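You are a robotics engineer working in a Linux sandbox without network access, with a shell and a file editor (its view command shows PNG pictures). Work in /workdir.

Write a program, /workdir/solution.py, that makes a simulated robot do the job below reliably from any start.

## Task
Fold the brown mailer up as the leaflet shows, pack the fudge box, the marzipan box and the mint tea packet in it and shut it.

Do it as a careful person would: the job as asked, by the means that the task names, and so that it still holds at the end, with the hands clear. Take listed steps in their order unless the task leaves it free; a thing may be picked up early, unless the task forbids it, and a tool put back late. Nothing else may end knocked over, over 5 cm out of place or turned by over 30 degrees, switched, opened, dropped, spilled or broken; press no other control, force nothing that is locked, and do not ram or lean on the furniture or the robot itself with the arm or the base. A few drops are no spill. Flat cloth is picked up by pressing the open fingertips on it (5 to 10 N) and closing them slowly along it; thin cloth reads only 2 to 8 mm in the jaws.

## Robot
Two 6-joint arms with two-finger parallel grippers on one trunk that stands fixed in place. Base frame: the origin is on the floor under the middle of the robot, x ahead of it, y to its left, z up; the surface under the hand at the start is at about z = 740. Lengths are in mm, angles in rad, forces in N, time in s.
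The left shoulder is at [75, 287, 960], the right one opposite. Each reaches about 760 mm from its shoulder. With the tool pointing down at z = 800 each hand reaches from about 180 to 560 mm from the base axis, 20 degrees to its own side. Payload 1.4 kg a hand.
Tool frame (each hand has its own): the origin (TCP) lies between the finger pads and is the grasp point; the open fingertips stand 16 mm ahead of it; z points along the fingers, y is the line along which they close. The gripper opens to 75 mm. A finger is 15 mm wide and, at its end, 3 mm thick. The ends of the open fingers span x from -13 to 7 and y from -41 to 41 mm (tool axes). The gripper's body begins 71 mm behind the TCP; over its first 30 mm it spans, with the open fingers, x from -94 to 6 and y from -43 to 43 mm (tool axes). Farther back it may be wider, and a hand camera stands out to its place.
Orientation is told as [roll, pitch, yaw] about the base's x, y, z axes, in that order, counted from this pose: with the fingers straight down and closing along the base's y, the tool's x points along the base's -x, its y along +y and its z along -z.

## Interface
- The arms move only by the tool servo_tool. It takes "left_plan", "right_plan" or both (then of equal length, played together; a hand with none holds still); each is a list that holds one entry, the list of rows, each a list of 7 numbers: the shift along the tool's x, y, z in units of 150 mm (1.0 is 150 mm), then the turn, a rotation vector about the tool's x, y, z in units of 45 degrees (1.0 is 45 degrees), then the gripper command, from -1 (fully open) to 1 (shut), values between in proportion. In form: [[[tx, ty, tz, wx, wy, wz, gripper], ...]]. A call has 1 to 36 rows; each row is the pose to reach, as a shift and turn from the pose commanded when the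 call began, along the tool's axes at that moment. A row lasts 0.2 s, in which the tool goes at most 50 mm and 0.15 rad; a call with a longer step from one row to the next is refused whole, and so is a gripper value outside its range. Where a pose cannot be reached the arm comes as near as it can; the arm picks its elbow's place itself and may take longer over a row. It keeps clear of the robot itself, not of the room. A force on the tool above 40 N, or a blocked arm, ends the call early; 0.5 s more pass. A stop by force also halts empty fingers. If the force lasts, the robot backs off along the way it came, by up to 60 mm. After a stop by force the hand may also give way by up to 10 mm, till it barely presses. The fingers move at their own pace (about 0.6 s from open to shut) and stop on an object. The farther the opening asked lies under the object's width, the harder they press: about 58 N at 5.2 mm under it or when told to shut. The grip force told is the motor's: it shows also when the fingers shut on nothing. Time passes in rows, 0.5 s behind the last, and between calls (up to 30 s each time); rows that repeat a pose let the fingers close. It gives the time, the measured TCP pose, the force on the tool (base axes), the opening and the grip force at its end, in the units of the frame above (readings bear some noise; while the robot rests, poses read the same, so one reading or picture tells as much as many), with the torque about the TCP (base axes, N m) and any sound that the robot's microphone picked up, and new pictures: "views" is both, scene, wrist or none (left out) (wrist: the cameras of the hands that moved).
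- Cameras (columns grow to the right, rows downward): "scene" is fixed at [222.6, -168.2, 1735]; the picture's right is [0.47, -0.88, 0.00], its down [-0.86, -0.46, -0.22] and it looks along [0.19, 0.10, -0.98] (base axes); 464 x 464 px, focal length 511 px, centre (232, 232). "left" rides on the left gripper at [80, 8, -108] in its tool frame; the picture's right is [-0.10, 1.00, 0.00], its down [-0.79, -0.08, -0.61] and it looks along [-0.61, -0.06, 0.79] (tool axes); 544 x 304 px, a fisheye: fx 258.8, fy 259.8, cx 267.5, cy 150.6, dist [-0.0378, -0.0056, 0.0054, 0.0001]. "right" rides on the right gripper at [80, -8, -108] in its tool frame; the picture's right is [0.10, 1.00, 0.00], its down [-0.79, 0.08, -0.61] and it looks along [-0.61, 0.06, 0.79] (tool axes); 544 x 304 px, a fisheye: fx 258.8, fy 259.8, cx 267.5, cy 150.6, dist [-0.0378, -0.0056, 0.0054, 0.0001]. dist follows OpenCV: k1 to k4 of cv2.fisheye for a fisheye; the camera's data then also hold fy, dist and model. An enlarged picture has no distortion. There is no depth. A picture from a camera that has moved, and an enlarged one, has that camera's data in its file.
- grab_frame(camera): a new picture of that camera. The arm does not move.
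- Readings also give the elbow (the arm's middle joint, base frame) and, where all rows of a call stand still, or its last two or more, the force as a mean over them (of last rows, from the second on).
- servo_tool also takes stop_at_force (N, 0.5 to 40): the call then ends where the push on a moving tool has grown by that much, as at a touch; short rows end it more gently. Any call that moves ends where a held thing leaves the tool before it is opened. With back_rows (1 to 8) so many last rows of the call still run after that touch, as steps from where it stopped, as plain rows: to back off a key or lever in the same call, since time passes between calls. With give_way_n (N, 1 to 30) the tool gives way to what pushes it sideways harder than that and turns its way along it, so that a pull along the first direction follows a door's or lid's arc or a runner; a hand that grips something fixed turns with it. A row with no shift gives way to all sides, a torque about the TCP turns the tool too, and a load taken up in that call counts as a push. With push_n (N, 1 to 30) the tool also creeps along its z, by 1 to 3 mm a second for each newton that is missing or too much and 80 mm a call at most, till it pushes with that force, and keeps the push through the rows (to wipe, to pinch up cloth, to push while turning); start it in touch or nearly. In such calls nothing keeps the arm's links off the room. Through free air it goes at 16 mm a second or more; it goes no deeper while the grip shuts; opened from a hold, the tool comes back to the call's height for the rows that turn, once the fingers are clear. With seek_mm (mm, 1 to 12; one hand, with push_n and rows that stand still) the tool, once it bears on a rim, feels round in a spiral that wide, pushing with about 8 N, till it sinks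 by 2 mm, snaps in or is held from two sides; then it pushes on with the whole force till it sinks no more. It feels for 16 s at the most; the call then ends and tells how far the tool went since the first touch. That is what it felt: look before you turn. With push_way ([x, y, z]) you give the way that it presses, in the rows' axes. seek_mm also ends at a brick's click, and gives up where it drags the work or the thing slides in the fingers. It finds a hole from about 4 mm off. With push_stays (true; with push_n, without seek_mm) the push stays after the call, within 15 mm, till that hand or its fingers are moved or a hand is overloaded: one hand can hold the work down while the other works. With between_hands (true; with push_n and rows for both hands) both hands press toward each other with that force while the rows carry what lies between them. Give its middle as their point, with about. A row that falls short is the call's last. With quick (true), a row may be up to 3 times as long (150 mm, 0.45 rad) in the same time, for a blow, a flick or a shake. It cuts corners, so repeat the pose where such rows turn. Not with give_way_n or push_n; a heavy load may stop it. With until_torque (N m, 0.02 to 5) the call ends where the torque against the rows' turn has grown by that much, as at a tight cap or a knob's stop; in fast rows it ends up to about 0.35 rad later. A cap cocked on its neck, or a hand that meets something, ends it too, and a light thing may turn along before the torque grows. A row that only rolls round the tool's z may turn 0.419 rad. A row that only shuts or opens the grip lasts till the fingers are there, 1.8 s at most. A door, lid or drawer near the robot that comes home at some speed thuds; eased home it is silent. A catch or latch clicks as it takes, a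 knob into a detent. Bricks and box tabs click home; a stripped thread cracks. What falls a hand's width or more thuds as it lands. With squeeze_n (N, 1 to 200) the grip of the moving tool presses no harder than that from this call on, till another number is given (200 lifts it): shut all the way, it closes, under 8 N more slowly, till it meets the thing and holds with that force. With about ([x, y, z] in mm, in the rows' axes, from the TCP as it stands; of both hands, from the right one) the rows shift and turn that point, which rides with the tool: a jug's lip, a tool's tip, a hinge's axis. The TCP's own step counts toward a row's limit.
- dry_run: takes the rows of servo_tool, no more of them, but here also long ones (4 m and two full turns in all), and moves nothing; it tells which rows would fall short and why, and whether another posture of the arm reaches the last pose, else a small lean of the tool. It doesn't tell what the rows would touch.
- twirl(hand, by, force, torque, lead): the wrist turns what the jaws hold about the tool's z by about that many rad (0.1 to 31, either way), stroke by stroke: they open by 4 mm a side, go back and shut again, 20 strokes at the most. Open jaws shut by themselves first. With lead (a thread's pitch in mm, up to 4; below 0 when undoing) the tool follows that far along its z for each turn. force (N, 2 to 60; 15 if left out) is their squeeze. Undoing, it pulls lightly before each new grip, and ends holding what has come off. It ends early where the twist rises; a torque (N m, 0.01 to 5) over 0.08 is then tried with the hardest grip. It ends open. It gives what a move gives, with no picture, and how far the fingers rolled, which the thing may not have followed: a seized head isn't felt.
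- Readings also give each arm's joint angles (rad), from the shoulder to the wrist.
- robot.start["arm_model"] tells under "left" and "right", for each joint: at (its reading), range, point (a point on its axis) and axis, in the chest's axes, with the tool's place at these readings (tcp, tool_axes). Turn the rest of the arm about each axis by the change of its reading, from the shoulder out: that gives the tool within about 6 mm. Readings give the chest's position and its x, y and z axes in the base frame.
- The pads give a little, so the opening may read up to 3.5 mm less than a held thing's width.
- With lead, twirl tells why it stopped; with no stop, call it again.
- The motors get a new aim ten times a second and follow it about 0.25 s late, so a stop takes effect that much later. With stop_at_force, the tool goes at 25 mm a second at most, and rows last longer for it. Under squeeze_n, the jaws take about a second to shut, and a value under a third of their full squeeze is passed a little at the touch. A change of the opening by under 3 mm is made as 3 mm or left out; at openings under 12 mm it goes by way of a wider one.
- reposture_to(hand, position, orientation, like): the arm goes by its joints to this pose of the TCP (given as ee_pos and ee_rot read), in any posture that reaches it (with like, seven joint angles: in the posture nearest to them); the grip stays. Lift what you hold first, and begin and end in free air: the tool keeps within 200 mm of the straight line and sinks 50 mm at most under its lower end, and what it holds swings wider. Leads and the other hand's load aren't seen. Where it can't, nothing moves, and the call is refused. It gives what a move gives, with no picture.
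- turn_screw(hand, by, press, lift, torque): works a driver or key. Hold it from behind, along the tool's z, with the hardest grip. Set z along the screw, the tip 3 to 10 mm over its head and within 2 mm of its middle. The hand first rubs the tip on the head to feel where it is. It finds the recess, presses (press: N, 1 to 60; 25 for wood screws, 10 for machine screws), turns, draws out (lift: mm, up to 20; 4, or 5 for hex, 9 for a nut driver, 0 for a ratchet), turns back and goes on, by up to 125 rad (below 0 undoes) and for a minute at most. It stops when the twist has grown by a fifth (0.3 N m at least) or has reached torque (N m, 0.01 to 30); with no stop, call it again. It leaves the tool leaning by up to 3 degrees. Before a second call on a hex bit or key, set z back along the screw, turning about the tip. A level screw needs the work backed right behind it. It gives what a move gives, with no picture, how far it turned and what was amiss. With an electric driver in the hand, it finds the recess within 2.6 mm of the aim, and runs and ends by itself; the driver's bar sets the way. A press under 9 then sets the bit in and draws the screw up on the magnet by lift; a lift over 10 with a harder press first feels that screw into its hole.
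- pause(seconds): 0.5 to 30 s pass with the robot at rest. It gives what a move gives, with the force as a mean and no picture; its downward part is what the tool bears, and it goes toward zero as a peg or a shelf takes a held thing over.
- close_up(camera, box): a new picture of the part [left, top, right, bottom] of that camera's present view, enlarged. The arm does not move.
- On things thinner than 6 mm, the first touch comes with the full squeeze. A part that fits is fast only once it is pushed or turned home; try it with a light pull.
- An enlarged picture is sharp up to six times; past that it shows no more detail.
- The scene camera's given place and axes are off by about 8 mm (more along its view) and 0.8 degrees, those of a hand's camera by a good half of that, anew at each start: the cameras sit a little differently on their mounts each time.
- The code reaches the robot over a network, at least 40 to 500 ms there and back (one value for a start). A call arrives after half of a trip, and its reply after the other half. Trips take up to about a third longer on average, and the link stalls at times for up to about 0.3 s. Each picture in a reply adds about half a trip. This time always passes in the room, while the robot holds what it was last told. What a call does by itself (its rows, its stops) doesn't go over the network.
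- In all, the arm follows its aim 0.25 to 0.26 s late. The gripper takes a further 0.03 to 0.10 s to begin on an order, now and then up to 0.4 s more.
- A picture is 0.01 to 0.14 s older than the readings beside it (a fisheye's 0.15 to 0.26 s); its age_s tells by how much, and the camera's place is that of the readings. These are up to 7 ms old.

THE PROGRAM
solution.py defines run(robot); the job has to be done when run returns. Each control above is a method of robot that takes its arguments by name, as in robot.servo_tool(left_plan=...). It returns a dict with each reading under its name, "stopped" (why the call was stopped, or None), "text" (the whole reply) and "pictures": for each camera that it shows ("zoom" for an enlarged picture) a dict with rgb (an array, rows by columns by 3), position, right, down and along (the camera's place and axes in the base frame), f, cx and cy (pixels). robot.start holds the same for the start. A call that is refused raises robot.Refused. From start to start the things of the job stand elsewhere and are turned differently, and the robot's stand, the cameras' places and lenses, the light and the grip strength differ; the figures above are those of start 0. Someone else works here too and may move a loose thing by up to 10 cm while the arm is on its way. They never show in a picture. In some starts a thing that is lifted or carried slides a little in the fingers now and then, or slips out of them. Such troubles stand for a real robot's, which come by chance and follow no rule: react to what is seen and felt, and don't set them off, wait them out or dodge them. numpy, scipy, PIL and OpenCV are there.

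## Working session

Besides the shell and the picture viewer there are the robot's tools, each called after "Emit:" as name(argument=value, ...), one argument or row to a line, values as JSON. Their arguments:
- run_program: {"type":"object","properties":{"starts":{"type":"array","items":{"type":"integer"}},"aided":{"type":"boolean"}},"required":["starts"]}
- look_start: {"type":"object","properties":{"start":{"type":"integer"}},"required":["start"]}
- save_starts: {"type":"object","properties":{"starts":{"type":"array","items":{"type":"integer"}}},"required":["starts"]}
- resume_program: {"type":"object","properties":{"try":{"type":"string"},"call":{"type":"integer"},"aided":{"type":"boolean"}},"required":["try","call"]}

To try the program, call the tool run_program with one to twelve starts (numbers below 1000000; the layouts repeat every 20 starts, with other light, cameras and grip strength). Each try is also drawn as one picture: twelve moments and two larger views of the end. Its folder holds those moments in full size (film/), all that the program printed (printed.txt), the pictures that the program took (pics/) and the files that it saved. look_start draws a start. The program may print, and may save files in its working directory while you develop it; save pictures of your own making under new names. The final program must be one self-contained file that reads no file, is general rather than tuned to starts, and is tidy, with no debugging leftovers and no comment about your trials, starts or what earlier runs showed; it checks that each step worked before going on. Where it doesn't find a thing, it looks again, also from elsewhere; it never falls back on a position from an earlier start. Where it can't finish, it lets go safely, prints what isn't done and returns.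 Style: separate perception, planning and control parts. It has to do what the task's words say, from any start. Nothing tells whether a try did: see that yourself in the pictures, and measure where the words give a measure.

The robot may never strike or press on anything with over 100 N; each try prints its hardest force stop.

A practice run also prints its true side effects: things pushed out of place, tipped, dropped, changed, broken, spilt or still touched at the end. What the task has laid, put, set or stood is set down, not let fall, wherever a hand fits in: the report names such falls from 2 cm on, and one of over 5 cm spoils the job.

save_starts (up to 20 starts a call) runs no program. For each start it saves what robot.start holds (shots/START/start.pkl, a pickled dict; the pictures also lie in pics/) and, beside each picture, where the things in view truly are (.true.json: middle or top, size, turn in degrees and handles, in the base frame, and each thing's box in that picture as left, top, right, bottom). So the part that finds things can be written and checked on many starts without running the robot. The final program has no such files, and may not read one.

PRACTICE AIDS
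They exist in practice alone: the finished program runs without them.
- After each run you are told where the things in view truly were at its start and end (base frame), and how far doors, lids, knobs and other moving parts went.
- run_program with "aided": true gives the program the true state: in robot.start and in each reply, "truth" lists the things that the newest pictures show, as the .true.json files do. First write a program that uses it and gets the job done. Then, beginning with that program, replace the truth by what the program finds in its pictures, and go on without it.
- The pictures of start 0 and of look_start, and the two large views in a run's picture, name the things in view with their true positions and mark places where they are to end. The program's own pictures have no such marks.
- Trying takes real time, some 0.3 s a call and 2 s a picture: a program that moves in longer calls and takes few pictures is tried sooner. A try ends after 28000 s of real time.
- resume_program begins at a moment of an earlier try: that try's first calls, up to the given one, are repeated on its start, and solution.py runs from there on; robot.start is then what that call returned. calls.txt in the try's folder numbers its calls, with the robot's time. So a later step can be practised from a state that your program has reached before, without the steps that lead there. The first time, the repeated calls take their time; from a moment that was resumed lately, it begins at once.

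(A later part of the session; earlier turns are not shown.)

Emit:
run_program(
  starts=[1,2,5,13,14,16],
  aided=true,
)

```text
start 1: the program ran to its end; ended at 985 s after 327 calls; force stops 2, the hardest at 43 N; side effects: none; picture: runs/139_start1/film.png
truly, at the start (base frame, mm): brown mailer middle [379.0, 29.0, 741.0], turned -77.0 degrees; fudge box middle [516.0, 246.0, 749.0], turned -25.0 degrees; brown mailer inside top [382.0, 30.0, 743.0], turned -77.0 degrees; marzipan box middle [363.0, -273.0, 749.0], turned 38.0 degrees; mint tea packet middle [530.0, -155.0, 749.0], turned 134.0 degrees; brown mailer left front ear middle [266.0, 122.0, 741.0], turned to -0.0 degrees (shut 90.0, open 0.0); brown mailer left outer wall middle [351.0, 151.0, 741.0], turned to -0.0 degrees (shut 90.0, open 0.0); brown mailer left wall top middle [343.0, 185.0, 741.0], turned to 0.0 degrees (shut 90.0, open 0.0); brown mailer left inner wall middle [336.0, 218.0, 741.0], turned to 0.0 degrees (shut 90.0, open 0.0); brown mailer front wall middle [291.0, 9.0, 741.0], turned to 0.0 degrees (shut 90.0, open 0.0); brown mailer left back ear middle [440.0, 162.0, 741.0], turned to 0.0 degrees (shut 90.0, open 0.0); brown mailer right front ear middle [317.0, -104.0, 741.0], turned to -0.0 degrees (shut 90.0, open 0.0); brown mailer back wall middle [467.0, 49.0, 741.0], turned to -0.0 degrees (shut 90.0, open 0.0); brown mailer right inner wall middle [421.0, -161.0, 741.0], turned to 0.0 degrees (shut 90.0, open 0.0); brown mailer right wall top middle [414.0, -127.0, 741.0], turned to 0.0 degrees (shut 90.0, open 0.0); brown mailer right outer wall middle [406.0, -93.0, 741.0], turned to -0.0 degrees (shut 90.0, open 0.0)
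truly, at the end (base frame, mm): brown mailer middle [348.0, 23.0, 741.0], turned -88.0 degrees; mint tea packet middle [345.0, -28.0, 752.0], turned -2.0 degrees; brown mailer left wall top middle [344.0, 113.0, 805.0], turned to 79.2 degrees (shut 90.0, open 0.0); brown mailer right wall top middle [352.0, -67.0, 805.0], turned to 81.0 degrees (shut 90.0, open 0.0); brown mailer left lid wing middle [343.0, 102.0, 792.0], turned to 97.3 degrees (shut 90.0, open 0.0); brown mailer right lid wing middle [350.0, -56.0, 792.0], turned to 99.4 degrees (shut 90.0, open 0.0); brown mailer left outer wall middle [344.0, 116.0, 773.0], turned to 89.7 degrees (shut 90.0, open 0.0); brown mailer right outer wall middle [352.0, -71.0, 773.0], turned to 89.6 degrees (shut 90.0, open 0.0); brown mailer left inner wall middle [344.0, 109.0, 775.0], turned to 100.1 degrees (shut 90.0, open 0.0); long slat middle [411.0, -353.0, 770.0], turned -180.0 degrees; brown mailer lid middle [351.0, 23.0, 814.0], turned to 80.4 degrees (shut 90.0, open 0.0); brown mailer tuck flap middle [293.0, 20.0, 796.0], turned to 97.0 degrees (shut 90.0, open 0.0); brown mailer front wall middle [289.0, 20.0, 773.0], turned to 89.0 degrees (shut 90.0, open 0.0); short slat middle [411.0, -393.0, 770.0], turned -180.0 degrees; brown mailer back wall middle [407.0, 25.0, 773.0], turned to 89.8 degrees (shut 90.0, open 0.0); waste strainer middle [311.0, 481.0, 765.0], turned -90.0 degrees
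truly, parts that move: brown mailer left front ear turns from 90 (shut) to 0 (open) degrees: -0 at the start, -15.4 to 142.6 on the way, 89.5 at the end; brown mailer left outer wall turns from 90 (shut) to 0 (open) degrees: -0 at the start, -0 to 90.5 on the way, 89.7 at the end; brown mailer left wall top turns from 90 (shut) to 0 (open) degrees: 0 at the start, 0 to 80.6 on the way, 79.2 at the end; brown mailer left inner wall turns from 90 (shut) to 0 (open) degrees: 0 at the start, 0 to 125.7 on the way, 100.1 at the end; brown mailer front wall turns from 90 (shut) to 0 (open) degrees: 0 at the start, 0 to 143.6 on the way, 89 at the end; brown mailer left back ear turns from 90 (shut) to 0 (open) degrees: 0 at the start, 0 to 152.6 on the way, 89.5 at the end; brown mailer right front ear turns from 90 (shut) to 0 (open) degrees: -0 at the start, -15.4 to 140.9 on the way, 89.5 at the end; brown mailer back wall turns from 90 (shut) to 0 (open) degrees: -0 at the start, -0 to 92.3 on the way, 89.8 at the end

start 2: the program ran to its end; ended at 802 s after 307 calls; force stops 1, the hardest at 41 N; side effects: none; picture: runs/139_start2/film.png
truly, at the start (base frame, mm): brown mailer middle [343.0, 41.0, 741.0], turned -59.0 degrees; fudge box middle [593.0, 267.0, 749.0], turned -36.0 degrees; brown mailer inside top [346.0, 43.0, 743.0], turned -59.0 degrees; marzipan box middle [282.0, -226.0, 749.0], turned 26.0 degrees; mint tea packet middle [597.0, -202.0, 749.0], turned -40.0 degrees; brown mailer right front ear middle [326.0, -104.0, 741.0], turned to -0.0 degrees (shut 90.0, open 0.0); brown mailer left back ear middle [360.0, 187.0, 741.0], turned to 0.0 degrees (shut 90.0, open 0.0); brown mailer left outer wall middle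 [279.0, 148.0, 741.0], turned to -0.0 degrees (shut 90.0, open 0.0); brown mailer left wall top middle [261.0, 178.0, 741.0], turned to 0.0 degrees (shut 90.0, open 0.0); brown mailer right outer wall middle [407.0, -66.0, 741.0], turned to -0.0 degrees (shut 90.0, open 0.0); brown mailer left lid wing middle [444.0, 224.0, 741.0], turned to 0.0 degrees (shut 90.0, open 0.0); brown mailer right wall top middle [425.0, -96.0, 741.0], turned to 0.0 degrees (shut 90.0, open 0.0); brown mailer left inner wall middle [243.0, 208.0, 741.0], turned to 0.0 degrees (shut 90.0, open 0.0); brown mailer front wall middle [265.0, -5.0, 741.0], turned to 0.0 degrees (shut 90.0, open 0.0); brown mailer back wall middle [421.0, 87.0, 741.0], turned to -0.0 degrees (shut 90.0, open 0.0); brown mailer right inner wall middle [442.0, -126.0, 741.0], turned to 0.0 degrees (shut 90.0, open 0.0)
truly, at the end (base frame, mm): brown mailer middle [363.0, 28.0, 741.0], turned -88.0 degrees; brown mailer left wall top middle [361.0, 118.0, 805.0], turned to 87.1 degrees (shut 90.0, open 0.0); brown mailer right wall top middle [365.0, -62.0, 805.0], turned to 81.0 degrees (shut 90.0, open 0.0); brown mailer left lid wing middle [359.0, 107.0, 792.0], turned to 97.2 degrees (shut 90.0, open 0.0); brown mailer right lid wing middle [363.0, -51.0, 792.0], turned to 97.7 degrees (shut 90.0, open 0.0); brown mailer left outer wall middle [361.0, 121.0, 773.0], turned to 89.6 degrees (shut 90.0, open 0.0); brown mailer right outer wall middle [365.0, -66.0, 773.0], turned to 89.6 degrees (shut 90.0, open 0.0); brown mailer left inner wall middle [361.0, 114.0, 774.0], turned to 92.2 degrees (shut 90.0, open 0.0); long slat middle [411.0, -303.0, 770.0], turned -180.0 degrees; short slat middle [411.0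, -343.0, 770.0], turned -180.0 degrees; brown mailer lid middle [366.0, 28.0, 815.0], turned to 80.0 degrees (shut 90.0, open 0.0); brown mailer tuck flap middle [308.0, 26.0, 797.0], turned to 97.5 degrees (shut 90.0, open 0.0); brown mailer front wall middle [304.0, 26.0, 773.0], turned to 89.7 degrees (shut 90.0, open 0.0); long slat middle [411.0, -383.0, 770.0], turned -180.0 degrees; slat stand middle [411.0, -363.0, 752.0], turned -90.0 degrees; brown mailer back wall middle [422.0, 29.0, 773.0], turned to 89.7 degrees (shut 90.0, open 0.0)
truly, parts that move: brown mailer right front ear turns from 90 (shut) to 0 (open) degrees: -0 at the start, -14.3 to 139.8 on the way, 89.5 at the end; brown mailer left back ear turns from 90 (shut) to 0 (open) degrees: 0 at the start, 0 to 152.7 on the way, 89.5 at the end; brown mailer left outer wall turns from 90 (shut) to 0 (open) degrees: -0 at the start, -0 to 90.4 on the way, 89.6 at the end; brown mailer left wall top turns from 90 (shut) to 0 (open) degrees: 0 at the start, 0 to 88.9 on the way, 87.1 at the end; brown mailer right outer wall turns from 90 (shut) to 0 (open) degrees: -0 at the start, -0 to 90.4 on the way, 89.6 at the end; brown mailer left lid wing turns from 90 (shut) to 0 (open) degrees: 0 at the start, 0 to 166.1 on the way, 97.2 at the end; brown mailer right wall top turns from 90 (shut) to 0 (open) degrees: 0 at the start, 0 to 97.7 on the way, 81 at the end; brown mailer left inner wall turns from 90 (shut) to 0 (open) degrees: 0 at the start, 0 to 111.1 on the way, 92.2 at the end

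start 5: the program ran to its end; ended at 733 s after 276 calls; force stops 0; side effects: none; picture: runs/139_start5/film.png
truly, at the start (base frame, mm): brown mailer middle [386.0, 24.0, 741.0], turned -97.0 degrees; fudge box middle [598.0, 234.0, 749.0], turned -13.0 degrees; brown mailer inside top [390.0, 23.0, 743.0], turned -97.0 degrees; marzipan box middle [415.0, -254.0, 749.0], turned -15.0 degrees; mint tea packet middle [544.0, -218.0, 749.0], turned 103.0 degrees; waste strainer middle [361.0, 481.0, 765.0], turned -90.0 degrees; waste bowl middle [361.0, 571.0, 780.0], turned -90.0 degrees; brown mailer right inner wall middle [362.0, -169.0, 741.0], turned to 0.0 degrees (shut 90.0, open 0.0); brown mailer right front ear middle [283.0, -80.0, 741.0], turned to -0.0 degrees (shut 90.0, open 0.0); brown mailer right wall top middle [366.0, -135.0, 741.0], turned to 0.0 degrees (shut 90.0, open 0.0); brown mailer right outer wall middle [370.0, -100.0, 741.0], turned to -0.0 degrees (shut 90.0, open 0.0); thumb screw middle [451.0, 481.0, 779.0], turned -90.0 degrees; brown mailer right back ear middle [460.0, -103.0, 741.0], turned to 0.0 degrees (shut 90.0, open 0.0); waste gasket middle [451.0, 571.0, 765.0], turned -90.0 degrees; brown mailer front wall middle [297.0, 35.0, 741.0], turned to 0.0 degrees (shut 90.0, open 0.0); long slat middle [461.0, -353.0, 770.0], turned -180.0 degrees
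truly, at the end (base frame, mm): brown mailer middle [355.0, 28.0, 741.0], turned -88.0 degrees; brown mailer left wall top middle [351.0, 119.0, 805.0], turned to 90.1 degrees (shut 90.0, open 0.0); brown mailer right wall top middle [358.0, -62.0, 805.0], turned to 81.3 degrees (shut 90.0, open 0.0); brown mailer left outer wall middle [351.0, 122.0, 773.0], turned to 89.6 degrees (shut 90.0, open 0.0); brown mailer right outer wall middle [358.0, -65.0, 773.0], turned to 89.6 degrees (shut 90.0, open 0.0); brown mailer left inner wall middle [351.0, 115.0, 773.0], turned to 89.2 degrees (shut 90.0, open 0.0); brown mailer right inner wall middle [358.0, -58.0, 775.0], turned to 98.0 degrees (shut 90.0, open 0.0); brown mailer right lid wing middle [358.0, -51.0, 779.0], turned to 97.3 degrees (shut 90.0, open 0.0); brown mailer lid middle [355.0, 28.0, 802.0], turned to 91.5 degrees (shut 90.0, open 0.0); brown mailer front wall middle [295.0, 26.0, 773.0], turned to 89.3 degrees (shut 90.0, open 0.0); long slat middle [461.0, -353.0, 770.0], turned -180.0 degrees; brown mailer back wall middle [413.0, 30.0, 773.0], turned to 90.8 degrees (shut 90.0, open 0.0); waste strainer middle [361.0, 481.0, 765.0], turned -90.0 degrees; short slat middle [461.0, -393.0, 770.0], turned -180.0 degrees; thumb screw middle [451.0, 481.0, 779.0], turned -90.0 degrees; slat stand middle [461.0, -413.0, 752.0], turned -90.0 degrees
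truly, parts that move: brown mailer right inner wall turns from 90 (shut) to 0 (open) degrees: 0 at the start, 0 to 104.9 on the way, 98 at the end; brown mailer right front ear turns from 90 (shut) to 0 (open) degrees: -0 at the start, -12.7 to 142.7 on the way, 89.5 at the end; brown mailer right wall top turns from 90 (shut) to 0 (open) degrees: 0 at the start, 0 to 98.6 on the way, 81.3 at the end; brown mailer right outer wall turns from 90 (shut) to 0 (open) degrees: -0 at the start, -0.7 to 90.4 on the way, 89.6 at the end; brown mailer right back ear turns from 90 (shut) to 0 (open) degrees: 0 at the start, 0 to 154.4 on the way, 89.5 at the end; brown mailer front wall turns from 90 (shut) to 0 (open) degrees: 0 at the start, 0 to 142.4 on the way, 89.3 at the end; brown mailer left inner wall turns from 90 (shut) to 0 (open) degrees: 0 at the start, 0 to 108.5 on the way, 89.2 at the end; brown mailer left front ear turns from 90 (shut) to 0 (open) degrees: -0 at the start, -12.7 to 141.9 on the way, 89.5 at the end

start 13: the program ran to its end; ended at 780 s after 285 calls; force stops 1, the hardest at 40 N; side effects: none; picture: runs/139_start13/film.png
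truly, at the start (base frame, mm): brown mailer middle [328.0, 97.0, 741.0], turned -97.0 degrees; fudge box middle [485.0, 295.0, 749.0], turned 16.0 degrees; brown mailer inside top [332.0, 97.0, 743.0], turned -97.0 degrees; marzipan box middle [394.0, -239.0, 749.0], turned -155.0 degrees; mint tea packet middle [445.0, -132.0, 749.0], turned 156.0 degrees; brown mailer right inner wall middle [305.0, -96.0, 741.0], turned to 0.0 degrees (shut 90.0, open 0.0); brown mailer right wall top middle [309.0, -61.0, 741.0], turned to 0.0 degrees (shut 90.0, open 0.0); brown mailer right outer wall middle [313.0, -27.0, 741.0], turned to -0.0 degrees (shut 90.0, open 0.0); brown mailer right back ear middle [402.0, -29.0, 741.0], turned to 0.0 degrees (shut 90.0, open 0.0); brown mailer right front ear middle [225.0, -7.0, 741.0], turned to -0.0 degrees (shut 90.0, open 0.0); brown mailer front wall middle [238.0, 108.0, 741.0], turned to 0.0 degrees (shut 90.0, open 0.0); brown mailer left outer wall middle [343.0, 221.0, 741.0], turned to -0.0 degrees (shut 90.0, open 0.0); brown mailer left front ear middle [253.0, 223.0, 741.0], turned to -0.0 degrees (shut 90.0, open 0.0); long slat middle [361.0, -303.0, 770.0], turned -180.0 degrees; brown mailer back wall middle [418.0, 86.0, 741.0], turned to -0.0 degrees (shut 90.0, open 0.0); brown mailer left wall top middle [347.0, 256.0, 741.0], turned to 0.0 degrees (shut 90.0, open 0.0)
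truly, at the end (base frame, mm): brown mailer middle [354.0, 29.0, 741.0], turned -88.0 degrees; mint tea packet middle [356.0, -22.0, 752.0], turned -178.0 degrees; brown mailer left wall top middle [351.0, 119.0, 805.0], turned to 81.0 degrees (shut 90.0, open 0.0); brown mailer right wall top middle [357.0, -62.0, 805.0], turned to 80.6 degrees (shut 90.0, open 0.0); brown mailer left lid wing middle [350.0, 108.0, 792.0], turned to 96.3 degrees (shut 90.0, open 0.0); brown mailer right lid wing middle [355.0, -50.0, 792.0], turned to 98.8 degrees (shut 90.0, open 0.0); brown mailer left outer wall middle [351.0, 122.0, 773.0], turned to 89.6 degrees (shut 90.0, open 0.0); long slat middle [361.0, -303.0, 770.0], turned -180.0 degrees; brown mailer right outer wall middle [357.0, -65.0, 773.0], turned to 89.6 degrees (shut 90.0, open 0.0); short slat middle [361.0, -343.0, 770.0], turned -180.0 degrees; brown mailer lid middle [357.0, 29.0, 814.0], turned to 80.4 degrees (shut 90.0, open 0.0); brown mailer tuck flap middle [299.0, 27.0, 796.0], turned to 97.3 degrees (shut 90.0, open 0.0); long slat middle [361.0, -383.0, 770.0], turned -180.0 degrees; slat stand middle [361.0, -363.0, 752.0], turned -90.0 degrees; brown mailer front wall middle [295.0, 27.0, 773.0], turned to 89.5 degrees (shut 90.0, open 0.0); brown mailer back wall middle [413.0, 31.0, 773.0], turned to 89.9 degrees (shut 90.0, open 0.0)
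truly, parts that move: brown mailer right inner wall turns from 90 (shut) to 0 (open) degrees: 0 at the start, 0 to 107.3 on the way, 98.7 at the end; brown mailer right wall top turns from 90 (shut) to 0 (open) degrees: 0 at the start, 0 to 98.6 on the way, 80.6 at the end; brown mailer right outer wall turns from 90 (shut) to 0 (open) degrees: -0 at the start, -0 to 90.4 on the way, 89.6 at the end; brown mailer right back ear turns from 90 (shut) to 0 (open) degrees: 0 at the start, 0 to 156 on the way, 89.5 at the end; brown mailer right front ear turns from 90 (shut) to 0 (open) degrees: -0 at the start, -15.8 to 144.8 on the way, 89.5 at the end; brown mailer front wall turns from 90 (shut) to 0 (open) degrees: 0 at the start, 0 to 143.6 on the way, 89.5 at the end; brown mailer left outer wall turns from 90 (shut) to 0 (open) degrees: -0 at the start, -0 to 90.5 on the way, 89.6 at the end; brown mailer left front ear turns from 90 (shut) to 0 (open) degrees: -0 at the start, -15.8 to 144.5 on the way, 89.5 at the end

start 14: the program ran to its end; ended at 962 s after 327 calls; force stops 0; side effects: none; picture: runs/139_start14/film.png
truly, at the start (base frame, mm): brown mailer middle [377.0, 0.0, 741.0], turned -91.0 degrees; fudge box middle [493.0, 189.0, 749.0], turned -62.0 degrees; brown mailer inside top [381.0, 0.0, 743.0], turned -91.0 degrees; marzipan box middle [529.0, -185.0, 749.0], turned 147.0 degrees; mint tea packet middle [635.0, -224.0, 749.0], turned 154.0 degrees; brown mailer left front ear middle [290.0, 118.0, 741.0], turned to -0.0 degrees (shut 90.0, open 0.0); brown mailer left outer wall middle [379.0, 125.0, 741.0], turned to -0.0 degrees (shut 90.0, open 0.0); brown mailer front wall middle [287.0, 2.0,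 741.0], turned to 0.0 degrees (shut 90.0, open 0.0); brown mailer left wall top middle [380.0, 160.0, 741.0], turned to 0.0 degrees (shut 90.0, open 0.0); brown mailer left inner wall middle [381.0, 194.0, 741.0], turned to 0.0 degrees (shut 90.0, open 0.0); brown mailer left back ear middle [468.0, 114.0, 741.0], turned to 0.0 degrees (shut 90.0, open 0.0); brown mailer back wall middle [468.0, -2.0, 741.0], turned to -0.0 degrees (shut 90.0, open 0.0); brown mailer right front ear middle [286.0, -115.0, 741.0], turned to -0.0 degrees (shut 90.0, open 0.0); brown mailer right inner wall middle [373.0, -194.0, 741.0], turned to 0.0 degrees (shut 90.0, open 0.0); brown mailer right wall top middle [374.0, -160.0, 741.0], turned to 0.0 degrees (shut 90.0, open 0.0); brown mailer right outer wall middle [375.0, -125.0, 741.0], turned to -0.0 degrees (shut 90.0, open 0.0)
truly, at the end (base frame, mm): brown mailer middle [341.0, 27.0, 741.0], turned -86.0 degrees; brown mailer left wall top middle [334.0, 117.0, 805.0], turned to 81.2 degrees (shut 90.0, open 0.0); brown mailer right wall top middle [348.0, -63.0, 805.0], turned to 85.7 degrees (shut 90.0, open 0.0); brown mailer left outer wall middle [334.0, 120.0, 773.0], turned to 89.6 degrees (shut 90.0, open 0.0); brown mailer right outer wall middle [348.0, -66.0, 773.0], turned to 89.6 degrees (shut 90.0, open 0.0); brown mailer left inner wall middle [335.0, 113.0, 775.0], turned to 98.1 degrees (shut 90.0, open 0.0); brown mailer right inner wall middle [348.0, -59.0, 774.0], turned to 93.7 degrees (shut 90.0, open 0.0); brown mailer right lid wing middle [348.0, -52.0, 779.0], turned to 97.3 degrees (shut 90.0, open 0.0); brown mailer lid middle [342.0, 27.0, 802.0], turned to 91.4 degrees (shut 90.0, open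 0.0); waste strainer middle [311.0, 431.0, 765.0], turned -90.0 degrees; thumb screw middle [401.0, 431.0, 779.0], turned -90.0 degrees; brown mailer front wall middle [282.0, 22.0, 773.0], turned to 89.3 degrees (shut 90.0, open 0.0); brown mailer back wall middle [399.0, 31.0, 773.0], turned to 90.9 degrees (shut 90.0, open 0.0); long slat middle [411.0, -403.0, 770.0], turned -180.0 degrees; waste cover middle [491.0, 431.0, 765.0], turned -90.0 degrees; waste bowl middle [311.0, 521.0, 780.0], turned -90.0 degrees
truly, parts that move: brown mailer left front ear turns from 90 (shut) to 0 (open) degrees: -0 at the start, -14.3 to 141.7 on the way, 89.5 at the end; brown mailer left outer wall turns from 90 (shut) to 0 (open) degrees: -0 at the start, -0 to 90.4 on the way, 89.6 at the end; brown mailer front wall turns from 90 (shut) to 0 (open) degrees: 0 at the start, 0 to 143.2 on the way, 89.3 at the end; brown mailer left wall top turns from 90 (shut) to 0 (open) degrees: 0 at the start, 0 to 98.7 on the way, 81.2 at the end; brown mailer left inner wall turns from 90 (shut) to 0 (open) degrees: 0 at the start, 0 to 104.3 on the way, 98.1 at the end; brown mailer left back ear turns from 90 (shut) to 0 (open) degrees: 0 at the start, 0 to 152.2 on the way, 89.5 at the end; brown mailer back wall turns from 90 (shut) to 0 (open) degrees: -0 at the start, -0 to 91.2 on the way, 90.9 at the end; brown mailer right front ear turns from 90 (shut) to 0 (open) degrees: -0 at the start, -14.3 to 141.3 on the way, 89.5 at the end

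start 16: the program ran to its end; ended at 991 s after 374 calls; force stops 0; side effects: none; picture: runs/139_start16/film.png
truly, at the start (base frame, mm): brown mailer middle [295.0, 8.0, 741.0], turned -90.0 degrees; fudge box middle [430.0, 204.0, 749.0], turned -57.0 degrees; brown mailer inside top [299.0, 8.0, 743.0], turned -90.0 degrees; marzipan box middle [438.0, -231.0, 749.0], turned 13.0 degrees; mint tea packet middle [538.0, -221.0, 749.0], turned -44.0 degrees; brown mailer left outer wall middle [296.0, 133.0, 741.0], turned to -0.0 degrees (shut 90.0, open 0.0); brown mailer left wall top middle [296.0, 167.0, 741.0], turned to 0.0 degrees (shut 90.0, open 0.0); brown mailer right inner wall middle [294.0, -187.0, 741.0], turned to 0.0 degrees (shut 90.0, open 0.0); brown mailer right wall top middle [294.0, -152.0, 741.0], turned to 0.0 degrees (shut 90.0, open 0.0); brown mailer right back ear middle [384.0, -109.0, 741.0], turned to 0.0 degrees (shut 90.0, open 0.0); brown mailer left back ear middle [385.0, 123.0, 741.0], turned to 0.0 degrees (shut 90.0, open 0.0); brown mailer left inner wall middle [296.0, 202.0, 741.0], turned to 0.0 degrees (shut 90.0, open 0.0); brown mailer right outer wall middle [295.0, -117.0, 741.0], turned to -0.0 degrees (shut 90.0, open 0.0); brown mailer left front ear middle [207.0, 124.0, 741.0], turned to -0.0 degrees (shut 90.0, open 0.0); brown mailer right lid wing middle [475.0, -99.0, 741.0], turned to 0.0 degrees (shut 90.0, open 0.0); brown mailer back wall middle [386.0, 7.0, 741.0], turned to -0.0 degrees (shut 90.0, open 0.0)
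truly, at the end (base frame, mm): brown mailer middle [351.0, 30.0, 741.0], turned -88.0 degrees; brown mailer right wall top middle [354.0, -60.0, 805.0], turned to 82.5 degrees (shut 90.0, open 0.0); brown mailer left wall top middle [348.0, 120.0, 805.0], turned to 80.9 degrees (shut 90.0, open 0.0); brown mailer right outer wall middle [354.0, -63.0, 773.0], turned to 89.6 degrees (shut 90.0, open 0.0); brown mailer left outer wall middle [348.0, 124.0, 773.0], turned to 89.6 degrees (shut 90.0, open 0.0); brown mailer right inner wall middle [354.0, -56.0, 774.0], turned to 96.8 degrees (shut 90.0, open 0.0); brown mailer left inner wall middle [349.0, 116.0, 775.0], turned to 98.4 degrees (shut 90.0, open 0.0); brown mailer right lid wing middle [354.0, -49.0, 779.0], turned to 97.1 degrees (shut 90.0, open 0.0); thumb screw middle [351.0, 431.0, 779.0], turned -90.0 degrees; brown mailer lid middle [352.0, 30.0, 802.0], turned to 91.5 degrees (shut 90.0, open 0.0); waste strainer middle [261.0, 431.0, 765.0], turned -90.0 degrees; brown mailer front wall middle [292.0, 28.0, 773.0], turned to 89.3 degrees (shut 90.0, open 0.0); long slat middle [361.0, -403.0, 770.0], turned -180.0 degrees; waste cover middle [441.0, 431.0, 765.0], turned -90.0 degrees; brown mailer back wall middle [410.0, 32.0, 773.0], turned to 90.8 degrees (shut 90.0, open 0.0); short slat middle [361.0, -443.0, 770.0], turned -180.0 degrees
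truly, parts that move: brown mailer left outer wall turns from 90 (shut) to 0 (open) degrees: -0 at the start, -0 to 90.4 on the way, 89.6 at the end; brown mailer left wall top turns from 90 (shut) to 0 (open) degrees: 0 at the start, 0 to 98.3 on the way, 80.9 at the end; brown mailer right inner wall turns from 90 (shut) to 0 (open) degrees: 0 at the start, 0 to 110.5 on the way, 96.8 at the end; brown mailer right wall top turns from 90 (shut) to 0 (open) degrees: 0 at the start, 0 to 84.2 on the way, 82.5 at the end; brown mailer right back ear turns from 90 (shut) to 0 (open) degrees: 0 at the start, 0 to 152.7 on the way, 89.5 at the end; brown mailer left back ear turns from 90 (shut) to 0 (open) degrees: 0 at the start, 0 to 155 on the way, 89.5 at the end; brown mailer left inner wall turns from 90 (shut) to 0 (open) degrees: 0 at the start, 0 to 107.6 on the way, 98.4 at the end; brown mailer right outer wall turns from 90 (shut) to 0 (open) degrees: -0 at the start, -0 to 90.4 on the way, 89.6 at the end
```

```bash
cd /workdir && ./sm 139 | cut -c1-2200
```

```text
--- 139_start1 [0] [1] @15 @23 [2] @35 Lbe=3 @47 Lbe=29 @58 Lbe=89 [3] @70 Rbe=17 @81 Rbe=90 [4] @94 back=25 EASED r -0.02 raise_back_wall 1750 @107 back=36 [5] @111 front=-0 base=36 @120 front=83 base=0 [6] @135n4 Lfe=84 [7] @150n4 Rfe=84 [8] EASED r -0.02 hold_back_wall 1847 EASED r -0.02 hold_back_wall 1848 @180n6sh0.73 Lout=51 Ltop:54/36 Lin:54/72 back:44/80 
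 !! rolling the left wall: row 2 (left hand): limit at 42 N 
 @206 Lout=92 [9] @226sh0.85 Rout=93 [10] @237 packed? fudg [25.9 69.4] (array([-3., 46., 12]), '-1', 0) @250 packed? mint [-74.1 -28.4] (array([-16., -51., 12]), '-3', 0 @263 packed? marz [-15.9 22.5] (array([-7., 2., 12]), '1', 0) [11] @279sh0.85 flap=57 lid=3 [12] @293n4sh0.82 Rwing=100 [13] @307n4sh0.83 Lwing=99 [14] shut? False -0.8~0.7 sh0.83 0.9 
 !! shutting the lid: row 6 (left hand): limit at 43 N 
 @325 lid=81 flap:101/97 shut? True 90.6~4.0 sh0.76 80.4 
END stage 14 cpu 71 calls 327 {'Lfe': 90 --- 139_start13 [0] [1] @15 @23 [2] @35 Lbe=22 @46 Lbe=89 [3] @58 Rbe=20 @69 Rbe=90 [4] @82 back=25 @95 back=38 [5] @99 front=0 base=38 @108 front=83 base=1 [6] @123n4 Lfe=85 [7] @138n4 Rfe=85 [8] @164 Lout=89 Rbe:90/84 [9] @185 Rout=92 [10] @196 packed? fudg [26 70.1] (array([-5., 45., 12]), '1', 0) @209 packed? mint [-69.4 -24.2] (array([-1., -49., 12]), '-1', 0) @222 packed? marz [-16.1 22.6] (array([-3., 0., 12]), '1', 0) [11] @238 flap=57 lid=2 [12] @253n6 Rwing=99 [13] @265 Lwing=100 Lwing:100/96 [14] shut? False -0.1~1.1 sh0.87 0.4 
 !! shutting the lid: row 7 (left hand): limit at 40 N 
 @283 lid=81 Lwing:100/96 shut? True 90.8~4.0 sh0.76 80.4 
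END stage 14 cpu 40 calls 285 {'Rin': 99 --- 139_start14 [0] [1] 
 !! putting the marzipan box aside: it is not in the hand
 @13 @23 [2] @35 Lbe=19 @46 Lbe=88 [3] @58 Rbe=3 @70 Rbe=29 @81 Rbe=88 [4] @94 back=23 @107 back=38 [5] @111 front=-0 base=38 @120 front=80 base=2 [6] @135n4 Lfe=84 [7] @150n4 Rfe=84 [8] @177 Rout=90 [9] @198 Lout=90 [10] @209 packed? fudg [24 69.3] (array([-3., 47., 12]), '-1', 0) @222 packed? marz [-23.1 80] (array([-2., -4., 12]), '-2', 0) @233 @244 packed? mint [-71.9 -27.6] (array([-1., -49., 12]), '0', 0) [11] @260sh0.85 flap=57 lid=1 [12] @275n6 Rwing=99 [13] @289n4 Lwing=100 [14] shut? False -4.4~0.7 sh0.89 -2.8 
 !! shutting the lid: the flap does not go in behind the front wall
 @302sh0.83 lid=39 flap:57/63 shut? False 39.2~0.7 sh0.83 38.0 @325n4 lid=85 lid:85/91 flap:100/88 shut? True 88.8~1.1 sh0.91 91.4 
END stage 14 cpu 53 calls 327 {'Lfe': 90 --- 139_start16 [0] [1] @15 @24 @32 [2] @44 Lbe=2 @56 Lbe=3 @68 Lbe=29 @79 Lbe=89 [3] @91 Rbe=3 @103 Rbe=23 @114 Rbe=89 [4] @127 back=24 @140 back=38 [5] @144 front=-0 base=35 @153 front=82 base=0 [6] @168n4 Lfe=83 [7] @181 Rfe=84 [8] @204 Rout=91 [9] @225 Lout=93 [10] 
 !! packing the fudge box: it does not go in
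 @238 packed? fudg False (array([-40., 279., 9]), '1', 0) @248 packed? fudg False (array([-4., 238., 9]), '-3', 0) 
 !! packing the fudge box: it is not in the hand
 @262 packed? fudg False (array([-29., 205., 9]), '-2', 0) @279 packed? fudg [23.8 69.5] (array([-4., 47., 12]), '0', 0) @292 packed? marz [-24.1 14.5] (array([-3., -5., 12]), '0', 0) @303 @314 packed? mint [-71 -27.5] (array([-2., -48., 12]), '-1', 0) [11] @330sh0.84 flap=57 lid=1 [12] @344n4 Rwing=101 Rwing:101/97 [13] @356sh0.85 Lwing=101 Rwing:101/97 [14] shut? False -2.9~1.1 sh0.85 -1.5 @372 lid=87 lid:87/92 flap:100/88 shut? True 89.4~1.1 sh0.89 91.5 
END stage 14 cpu 46 calls 374 {'Lout': 9
--- 139_start13 [0] [1] @15 @23 [2] @35 Lbe=22 @46 Lbe=89 [3] @58 Rbe=20 @69 Rbe=90 [4] @82 back=25 @95 back=38 [5] @99 front=0 base=38 @108 front=83 base=1 [6] @123n4 Lfe=85 [7] @138n4 Rfe=85 [8] @164 Lout=89 Rbe:90/84 [9] @185 Rout=92 [10] @196 packed? fudg [26 70.1] (array([-5., 45., 12]), '1', 0) @209 packed? mint [-69.4 -24.2] (array([-1., -49., 12]), '-1', 0) @222 packed? marz [-16.1 22.6] (array([-3., 0., 12]), '1', 0) [11] @238 flap=57 lid=2 [12] @253n6 Rwing=99 [13] @265 Lwing=100 Lwing:100/96 [14] shut? False -0.1~1.1 sh0.87 0.4 
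 !! shutting the lid: row 7 (left hand): limit at 40 N 
 @283 lid=81 Lwing:100/96 shut? True 90.8~4.0 sh0.76 80.4 
END stage 14 cpu 40 calls 285 {'Rin': 99
--- 139_start14 [0] [1] 
 !! putting the marzipan box aside: it is not in the hand
 @13 @23 [2] @35 Lbe=19 @46 Lbe=88 [3] @58 Rbe=3 @70 Rbe=29 @81 Rbe=88 [4] @94 back=23 @107 back=38 [5] @111 front=-0 base=38 @120 front=80 base=2 [6] @135n4 Lfe=84 [7] @150n4 Rfe=84 [8] @177 Rout=90 [9] @198 Lout=90 [10] @209 packed? fudg [24 69.3] (array([-3., 47., 12]), '-1', 0) @222 packed? marz [-23.1 80] (array([-2., -4., 12]), '-2', 0) @233 @244 packed? mint [-71.9 -27.6] (array([-1., -49., 12]), '0', 0) [11] @260sh0.85 flap=57 lid=1 [12] @275n6 Rwing=99 [13] @289n4 Lwing=100 [14] shut? False -4.4~0.7 sh0.89 -2.8 
 !! shutting the lid: the flap does not go in behind the front wall
 @302sh0.83 lid=39 flap:57/63 shut? False 39.2~0.7 sh0.83 38.0 @325n4 lid=85 lid:85/91 flap:100/88 shut? True 88.8~1.1 sh0.91 91.4 
END stage 14 cpu 53 calls 327 {'Lfe': 90
--- 139_start16 [0] [1] @15 @24 @32 [2] @44 Lbe=2 @56 Lbe=3 @68 Lbe=29 @79 Lbe=89 [3] @91 Rbe=3 @103 Rbe=23 @114 Rbe=89 [4] @127 back=24 @140 back=38 [5] @144 front=-0 base=35 @153 front=82 base=0 [6] @168n4 Lfe=83 [7] @181 Rfe=84 [8] @204 Rout=91 [9] @225 Lout=93 [10] 
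 !! packing the fudge box: it does not go in
 @238 packed? fudg False (array([-40., 279., 9]), '1', 0) @248 packed? fudg False (array([-4., 238., 9]), '-3', 0) 
 !! packing the fudge box: it is not in the hand
 @262 packed? fudg False (array([-29., 205., 9]), '-2', 0) @279 packed? fudg [23.8 69.5] (array([-4., 47., 12]), '0', 0) @292 packed? marz [-24.1 14.5] (array([-3., -5., 12]), '0', 0) @303 @314 packed? mint [-71 -27.5] (array([-2., -48., 12]), '-1', 0) [11] @330sh0.84 flap=57 lid=1 [12] @344n4 Rwing=101 Rwing:101/97 [13] @356sh0.85 Lwing=101 Rwing:101/97 [14] shut? False -2.9~1.1 sh0.85 -1.5 @372 lid=87 lid:87/92 flap:100/88 shut? True 89.4~1.1 sh0.89 91.5 
END stage 14 cpu 46 calls 374 {'Lout': 9
--- 139_start2 [0] [1] @14 [2] @26 Lbe=18 @37 Lbe=88 [3] @49 Rbe=4 @61 Rbe=28 @72 Rbe=89 [4] @85 back=24 @98 back=38 [5] @102 front=-0 base=38 @111 front=80 base=2 [6] @124 Lfe=83 [7] @139n4 Rfe=83 [8] @165 Lout=92 Ltop:82/88 Lin:96/92 [9] @185 Rout=93 [10] @196 packed? fudg [24.4 67.7] (array([-1., 44., 12]), '-2', 0) @209 packed? mint [-70.9 -25.7] (array([2., -50., 12]), '0', 0) 
 !! packing the marzipan box: it is not in the hand
 @219 packed? marz False (array([-109., -291., 9]), '13', 0) @234 @245 packed? marz [-21.2 16.3] (array([-3., -2., 12]), '1', 0) [11] @261 flap=56 lid=3 [12] @276n6 Rwing=98 [13] @288 Lwing=100 [14] shut? False -2.6~1.0 sh0.90 -0.6 
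 !! shutting the lid: row 6 (left hand): limit at 41 N 
 @305 lid=80 shut? True 90.7~4.0 sh0.71 80.0 
END stage 14 cpu 43 calls 307 {'Rfe': 90
--- 139_start5 [0] [1] @14 [2] @26 Lbe=18 @37 Lbe=87 [3] @49 Rbe=17 @60 Rbe=89 [4] @73 back=24 @86 back=38 [5] @90 front=-0 base=38 @99 front=79 base=3 [6] @114n4 Lfe=84 [7] @129n4 Rfe=84 [8] @155 Lout=92 Ltop:83/86 [9] @176 Rout=93 [10] @187 packed? fudg [23.6 67.2] (array([-2., 45., 12]), '-1', 0) @200 packed? mint [-69.9 -24.7] (array([2., -48., 12]), '1', 0) @213 packed? marz [-19.3 19.9] (array([-3., 0., 12]), '0', 0) [11] @229sh0.84 flap=56 lid=3 [12] @243n4sh0.84 Rwing=98 [13] @255sh0.85 Lwing=100 [14] shut? False -2.4~1.0 sh0.85 -1.0 @274n4 lid=86 lid:86/92 flap:100/88 shut? True 88.9~1.1 sh0.84 91.5 
END stage 14 cpu 42 calls 276 {'Rin': 98
```

```bash
cd /workdir && ./lg 139_start13 220 14-14 | head -60; ./lg 139_start5 220 14-14 | head -60; cat lg
```

```text
--- 139_start13
== 14 shut the lid
shut? False -0.1~1.1 sh0.87 0.4
266 L[84 0 200] F[-10 3 -3] w54
 glance sh0.89/25 [0 0 0] d[2 -1]-0.1 Lwing:100/96
267 L[-29 9 129] F[4 -2 1] w54 flap=76 lid=45
 pinched [46.5 74.2] felt [47.5 72] true 45.2 76.3
268 R[73 9 51] F[0 0 3] w0
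269 R[66 7 44] F[9 2 -4] w0
270 L[-19 7 118] F[-2 0 3] w57 R[66 9 47] F[2 1 -1] w0 M[368 26]0 flap=93 lid=47
 pinched [47.5 92.8] felt [48 92.5] true 47.0 92.8
271 L[-21 6 115] F[4 -1 4] w54 R[66 9 46] F[2 1 -1] w0 flap=95 lid=49
 pinched [49.3 95.3] felt [50.4 94.2] true 48.9 95.2
272 L[-20 7 114] F[3 -2 3] w51 R[66 8 45] F[2 2 0] w0 M[368 25]0 flap=99 lid=51
 pinched [58.2 91.5] felt [50.9 100.2] true 50.8 99.4
273 L[-18 7 112] F[2 -3 2] w48 R[65 8 45] F[1 -1 -1] w0 flap=107
 pinched [52.4 105.7] felt [51 107.7] true 51.5 106.6
274 L[-15 7 113] F[2 -2 2] w45 R[64 9 45] F[9 1 -3] w0 flap=116
 pinched [51.5 114.1] felt [49.7 116] true 51.0 115.5
275 L[-26 7 89] F[1 -3 0] w44 R[64 9 45] F[7 1 -2] w0 M[367 25]0 lid=66
 pinched [66.6 115.5] felt [66.6 115.5] true 66.0 115.5
276 L[-49 10 77] F[-3 2 3] w75 R[66 9 47] F[3 1 0] w0 M[355 29]2 flap=99 lid=78
277 R[91 8 112] F[-1 1 -3] w0 M[354 29]2
278 R[-41 -209 171] F[3 1 0] w75
279 L[-52 9 75] F[-7 8 30] w74 flap=98 lid=80
280 L[-49 8 79] F[-4 5 18] w74 row 7 (left hand): limit at 40 N (the readings are from afte
281 L[-52 7 201] F[1 1 -3] w75
!! shutting the lid: stopped in row 7 (left hand): the force on the tool passed its limit at 40 N (the readings are from after the stop); the commanded pose is now the measured one
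282 L[-47 46 257] F[-1 0 -4] w75
283 L[-43 211 176] F[0 0 2] w75 R[-39 -210 176] F[-5 -2 -2] w75
S@283 n2 sh0.96 lid=81~0.7 d[3 -1]-0.0 Lwing:100/96
284 L[-34 139 81] F[-1 0 1] w75
285 L[-32 209 174] F[-5 0 -2] w75
shut? True 90.8~4.0 sh0.76 80.4
END stage 14 cpu 40 calls 285 {'Rin': 99, 'Rtop': 81, 'Rout': 90, 'Rbe': 90, 'Rfe': 90, 'front': 90, 'Lout': 90, 'Lfe': 90, 'back': 90, 'Ltop': 81, 'Lin': 98, 'Lbe': 90, 'Rwing': 99, 'Lwing': 96, 'lid': 80, 'flap': 97}
--- 139_start5
== 14 shut the lid
shut? False -2.4~1.0 sh0.85 -1.0
256 L[87 1 201] F[-9 3 -3] w53
 glance sh0.88/26 [1 0 0] d[-1 -3]-1.0
257 L[-29 8 128] F[4 -2 2] w54 flap=76 lid=46
 pinched [47.8 73.5] felt [48.1 71.5] true 46.5 75.6
258 R[75 9 52] F[0 -1 2] w0
259 R[66 8 45] F[9 0 -3] w0
260 L[-20 7 117] F[-8 3 4] w57 R[66 8 44] F[0 -2 -2] w0 flap=94
 pinched [48.1 93.9] felt [48.6 92] true 47.3 93.9
261 L[-21 6 115] F[2 -2 3] w54 R[66 9 45] F[2 -1 -2] w0 flap=97 lid=50
 pinched [50.6 95.1] felt [50.9 93.5] true 49.6 97.2
262 L[-21 7 113] F[2 0 2] w51 R[65 9 45] F[-1 -1 -1] w0 flap=101 lid=52
 pinched [52.1 96.2] felt [51.8 99.1] true 51.5 100.8
263 L[-19 7 112] F[2 -1 2] w47 R[64 9 45] F[-1 -2 -2] w0 M[364 27]1 flap=109
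 pinched [53.4 107.6] felt [51.8 106.6] true 52.4 108.6
264 L[-32 7 87] F[0 -3 0] w47 R[64 9 45] F[0 -1 -2] w0 flap=106 lid=69
 pinched [70.1 101.6] felt [69.4 102.6] true 69.4 105.9
265 L[-49 10 75] F[-2 3 3] w75 R[64 8 45] F[5 0 -2] w0 M[355 28]2 flap=97 lid=81
266 R[91 10 112] F[-1 0 -3] w0
267 R[-38 -209 171] F[4 0 0] w75
268 L[-51 10 69] F[-5 4 19] w75 flap=88 lid=92
269 L[-55 12 66] F[-2 3 22] w75
270 L[-50 8 71] F[-2 3 4] w75
271 L[-50 9 207] F[1 0 -3] w75
272 L[-39 210 174] F[-4 0 -1] w75 R[-39 -209 171] F[-1 -1 -1] w75
273 L[1 181 212] F[-2 -1 -2] w75 R[1 -180 210] F[-2 -3 -3] w75
274 L[-41 209 175] F[2 0 1] w75 R[-42 -209 174] F[-1 0 0] w75
S@274 n4 sh0.95 lid=86~0.6 d[-2 -2]-0.3 lid:86/92 flap:100/88
275 L[-30 136 81] F[0 0 2] w75
276 L[-33 211 173] F[-5 -1 -2] w75
shut? True 88.9~1.1 sh0.84 91.5
END stage 14 cpu 42 calls 276 {'Rin': 98, 'Rfe': 90, 'Rtop': 81, 'Rout': 90, 'Rbe': 90, 'front': 89, 'Lin': 89, 'Lfe': 90, 'Ltop': 90, 'Lout': 90, 'Lbe': 90, 'Rwing': 97, 'back': 91, 'lid': 92, 'Lwing': 97, 'flap': 88}
#!/bin/bash
# lg RUN [width] [s]   s = summary lines only
for d in $(ls -d /workdir/runs/${1:-$(ls /workdir/runs | tail -1 | cut -c1-3)}*); do echo "--- ${d##*/}"; python3 - $d ${2:-150} "$3" <<'Q'
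import sys,re
d=sys.argv[1]; t=open(d+'/log.txt').read()
calls={}
try:
    for l in open(d+'/calls.txt'):
        w=l.split()
        if len(w)>3 and w[0].isdigit(): calls.setdefault(w[1],w[0])
except Exception: pass
t=re.sub(r' +',' ',t).replace('[ ','[').replace(' ]',']').replace('. ',' ').replace('.]',']').replace('-0 ','0 ').replace('-0]','0]')
c=''; on=True; rng=re.match(r'(\d+)-(\d+)',sys.argv[3])
for l in t.split('\n'):
    m=re.match(r'#(\d+\.\d) ',l)
    if l.startswith('== ') and rng: on=int(rng[1])<=int(l.split()[1])<=int(rng[2])
    if m:
        c=calls[min(calls,key=lambda k:abs(float(k)-float(m[1])))] if calls else m[1]
        l=c+l[m.end()-1:]
    if l.startswith('SURVEY'): l='S@'+c+l[6:]
    if sys.argv[3]=='s' and (m or l.startswith(' glance')): continue
    if l.strip() and on: print(l[:int(sys.argv[2])].rstrip())
Q
done
```

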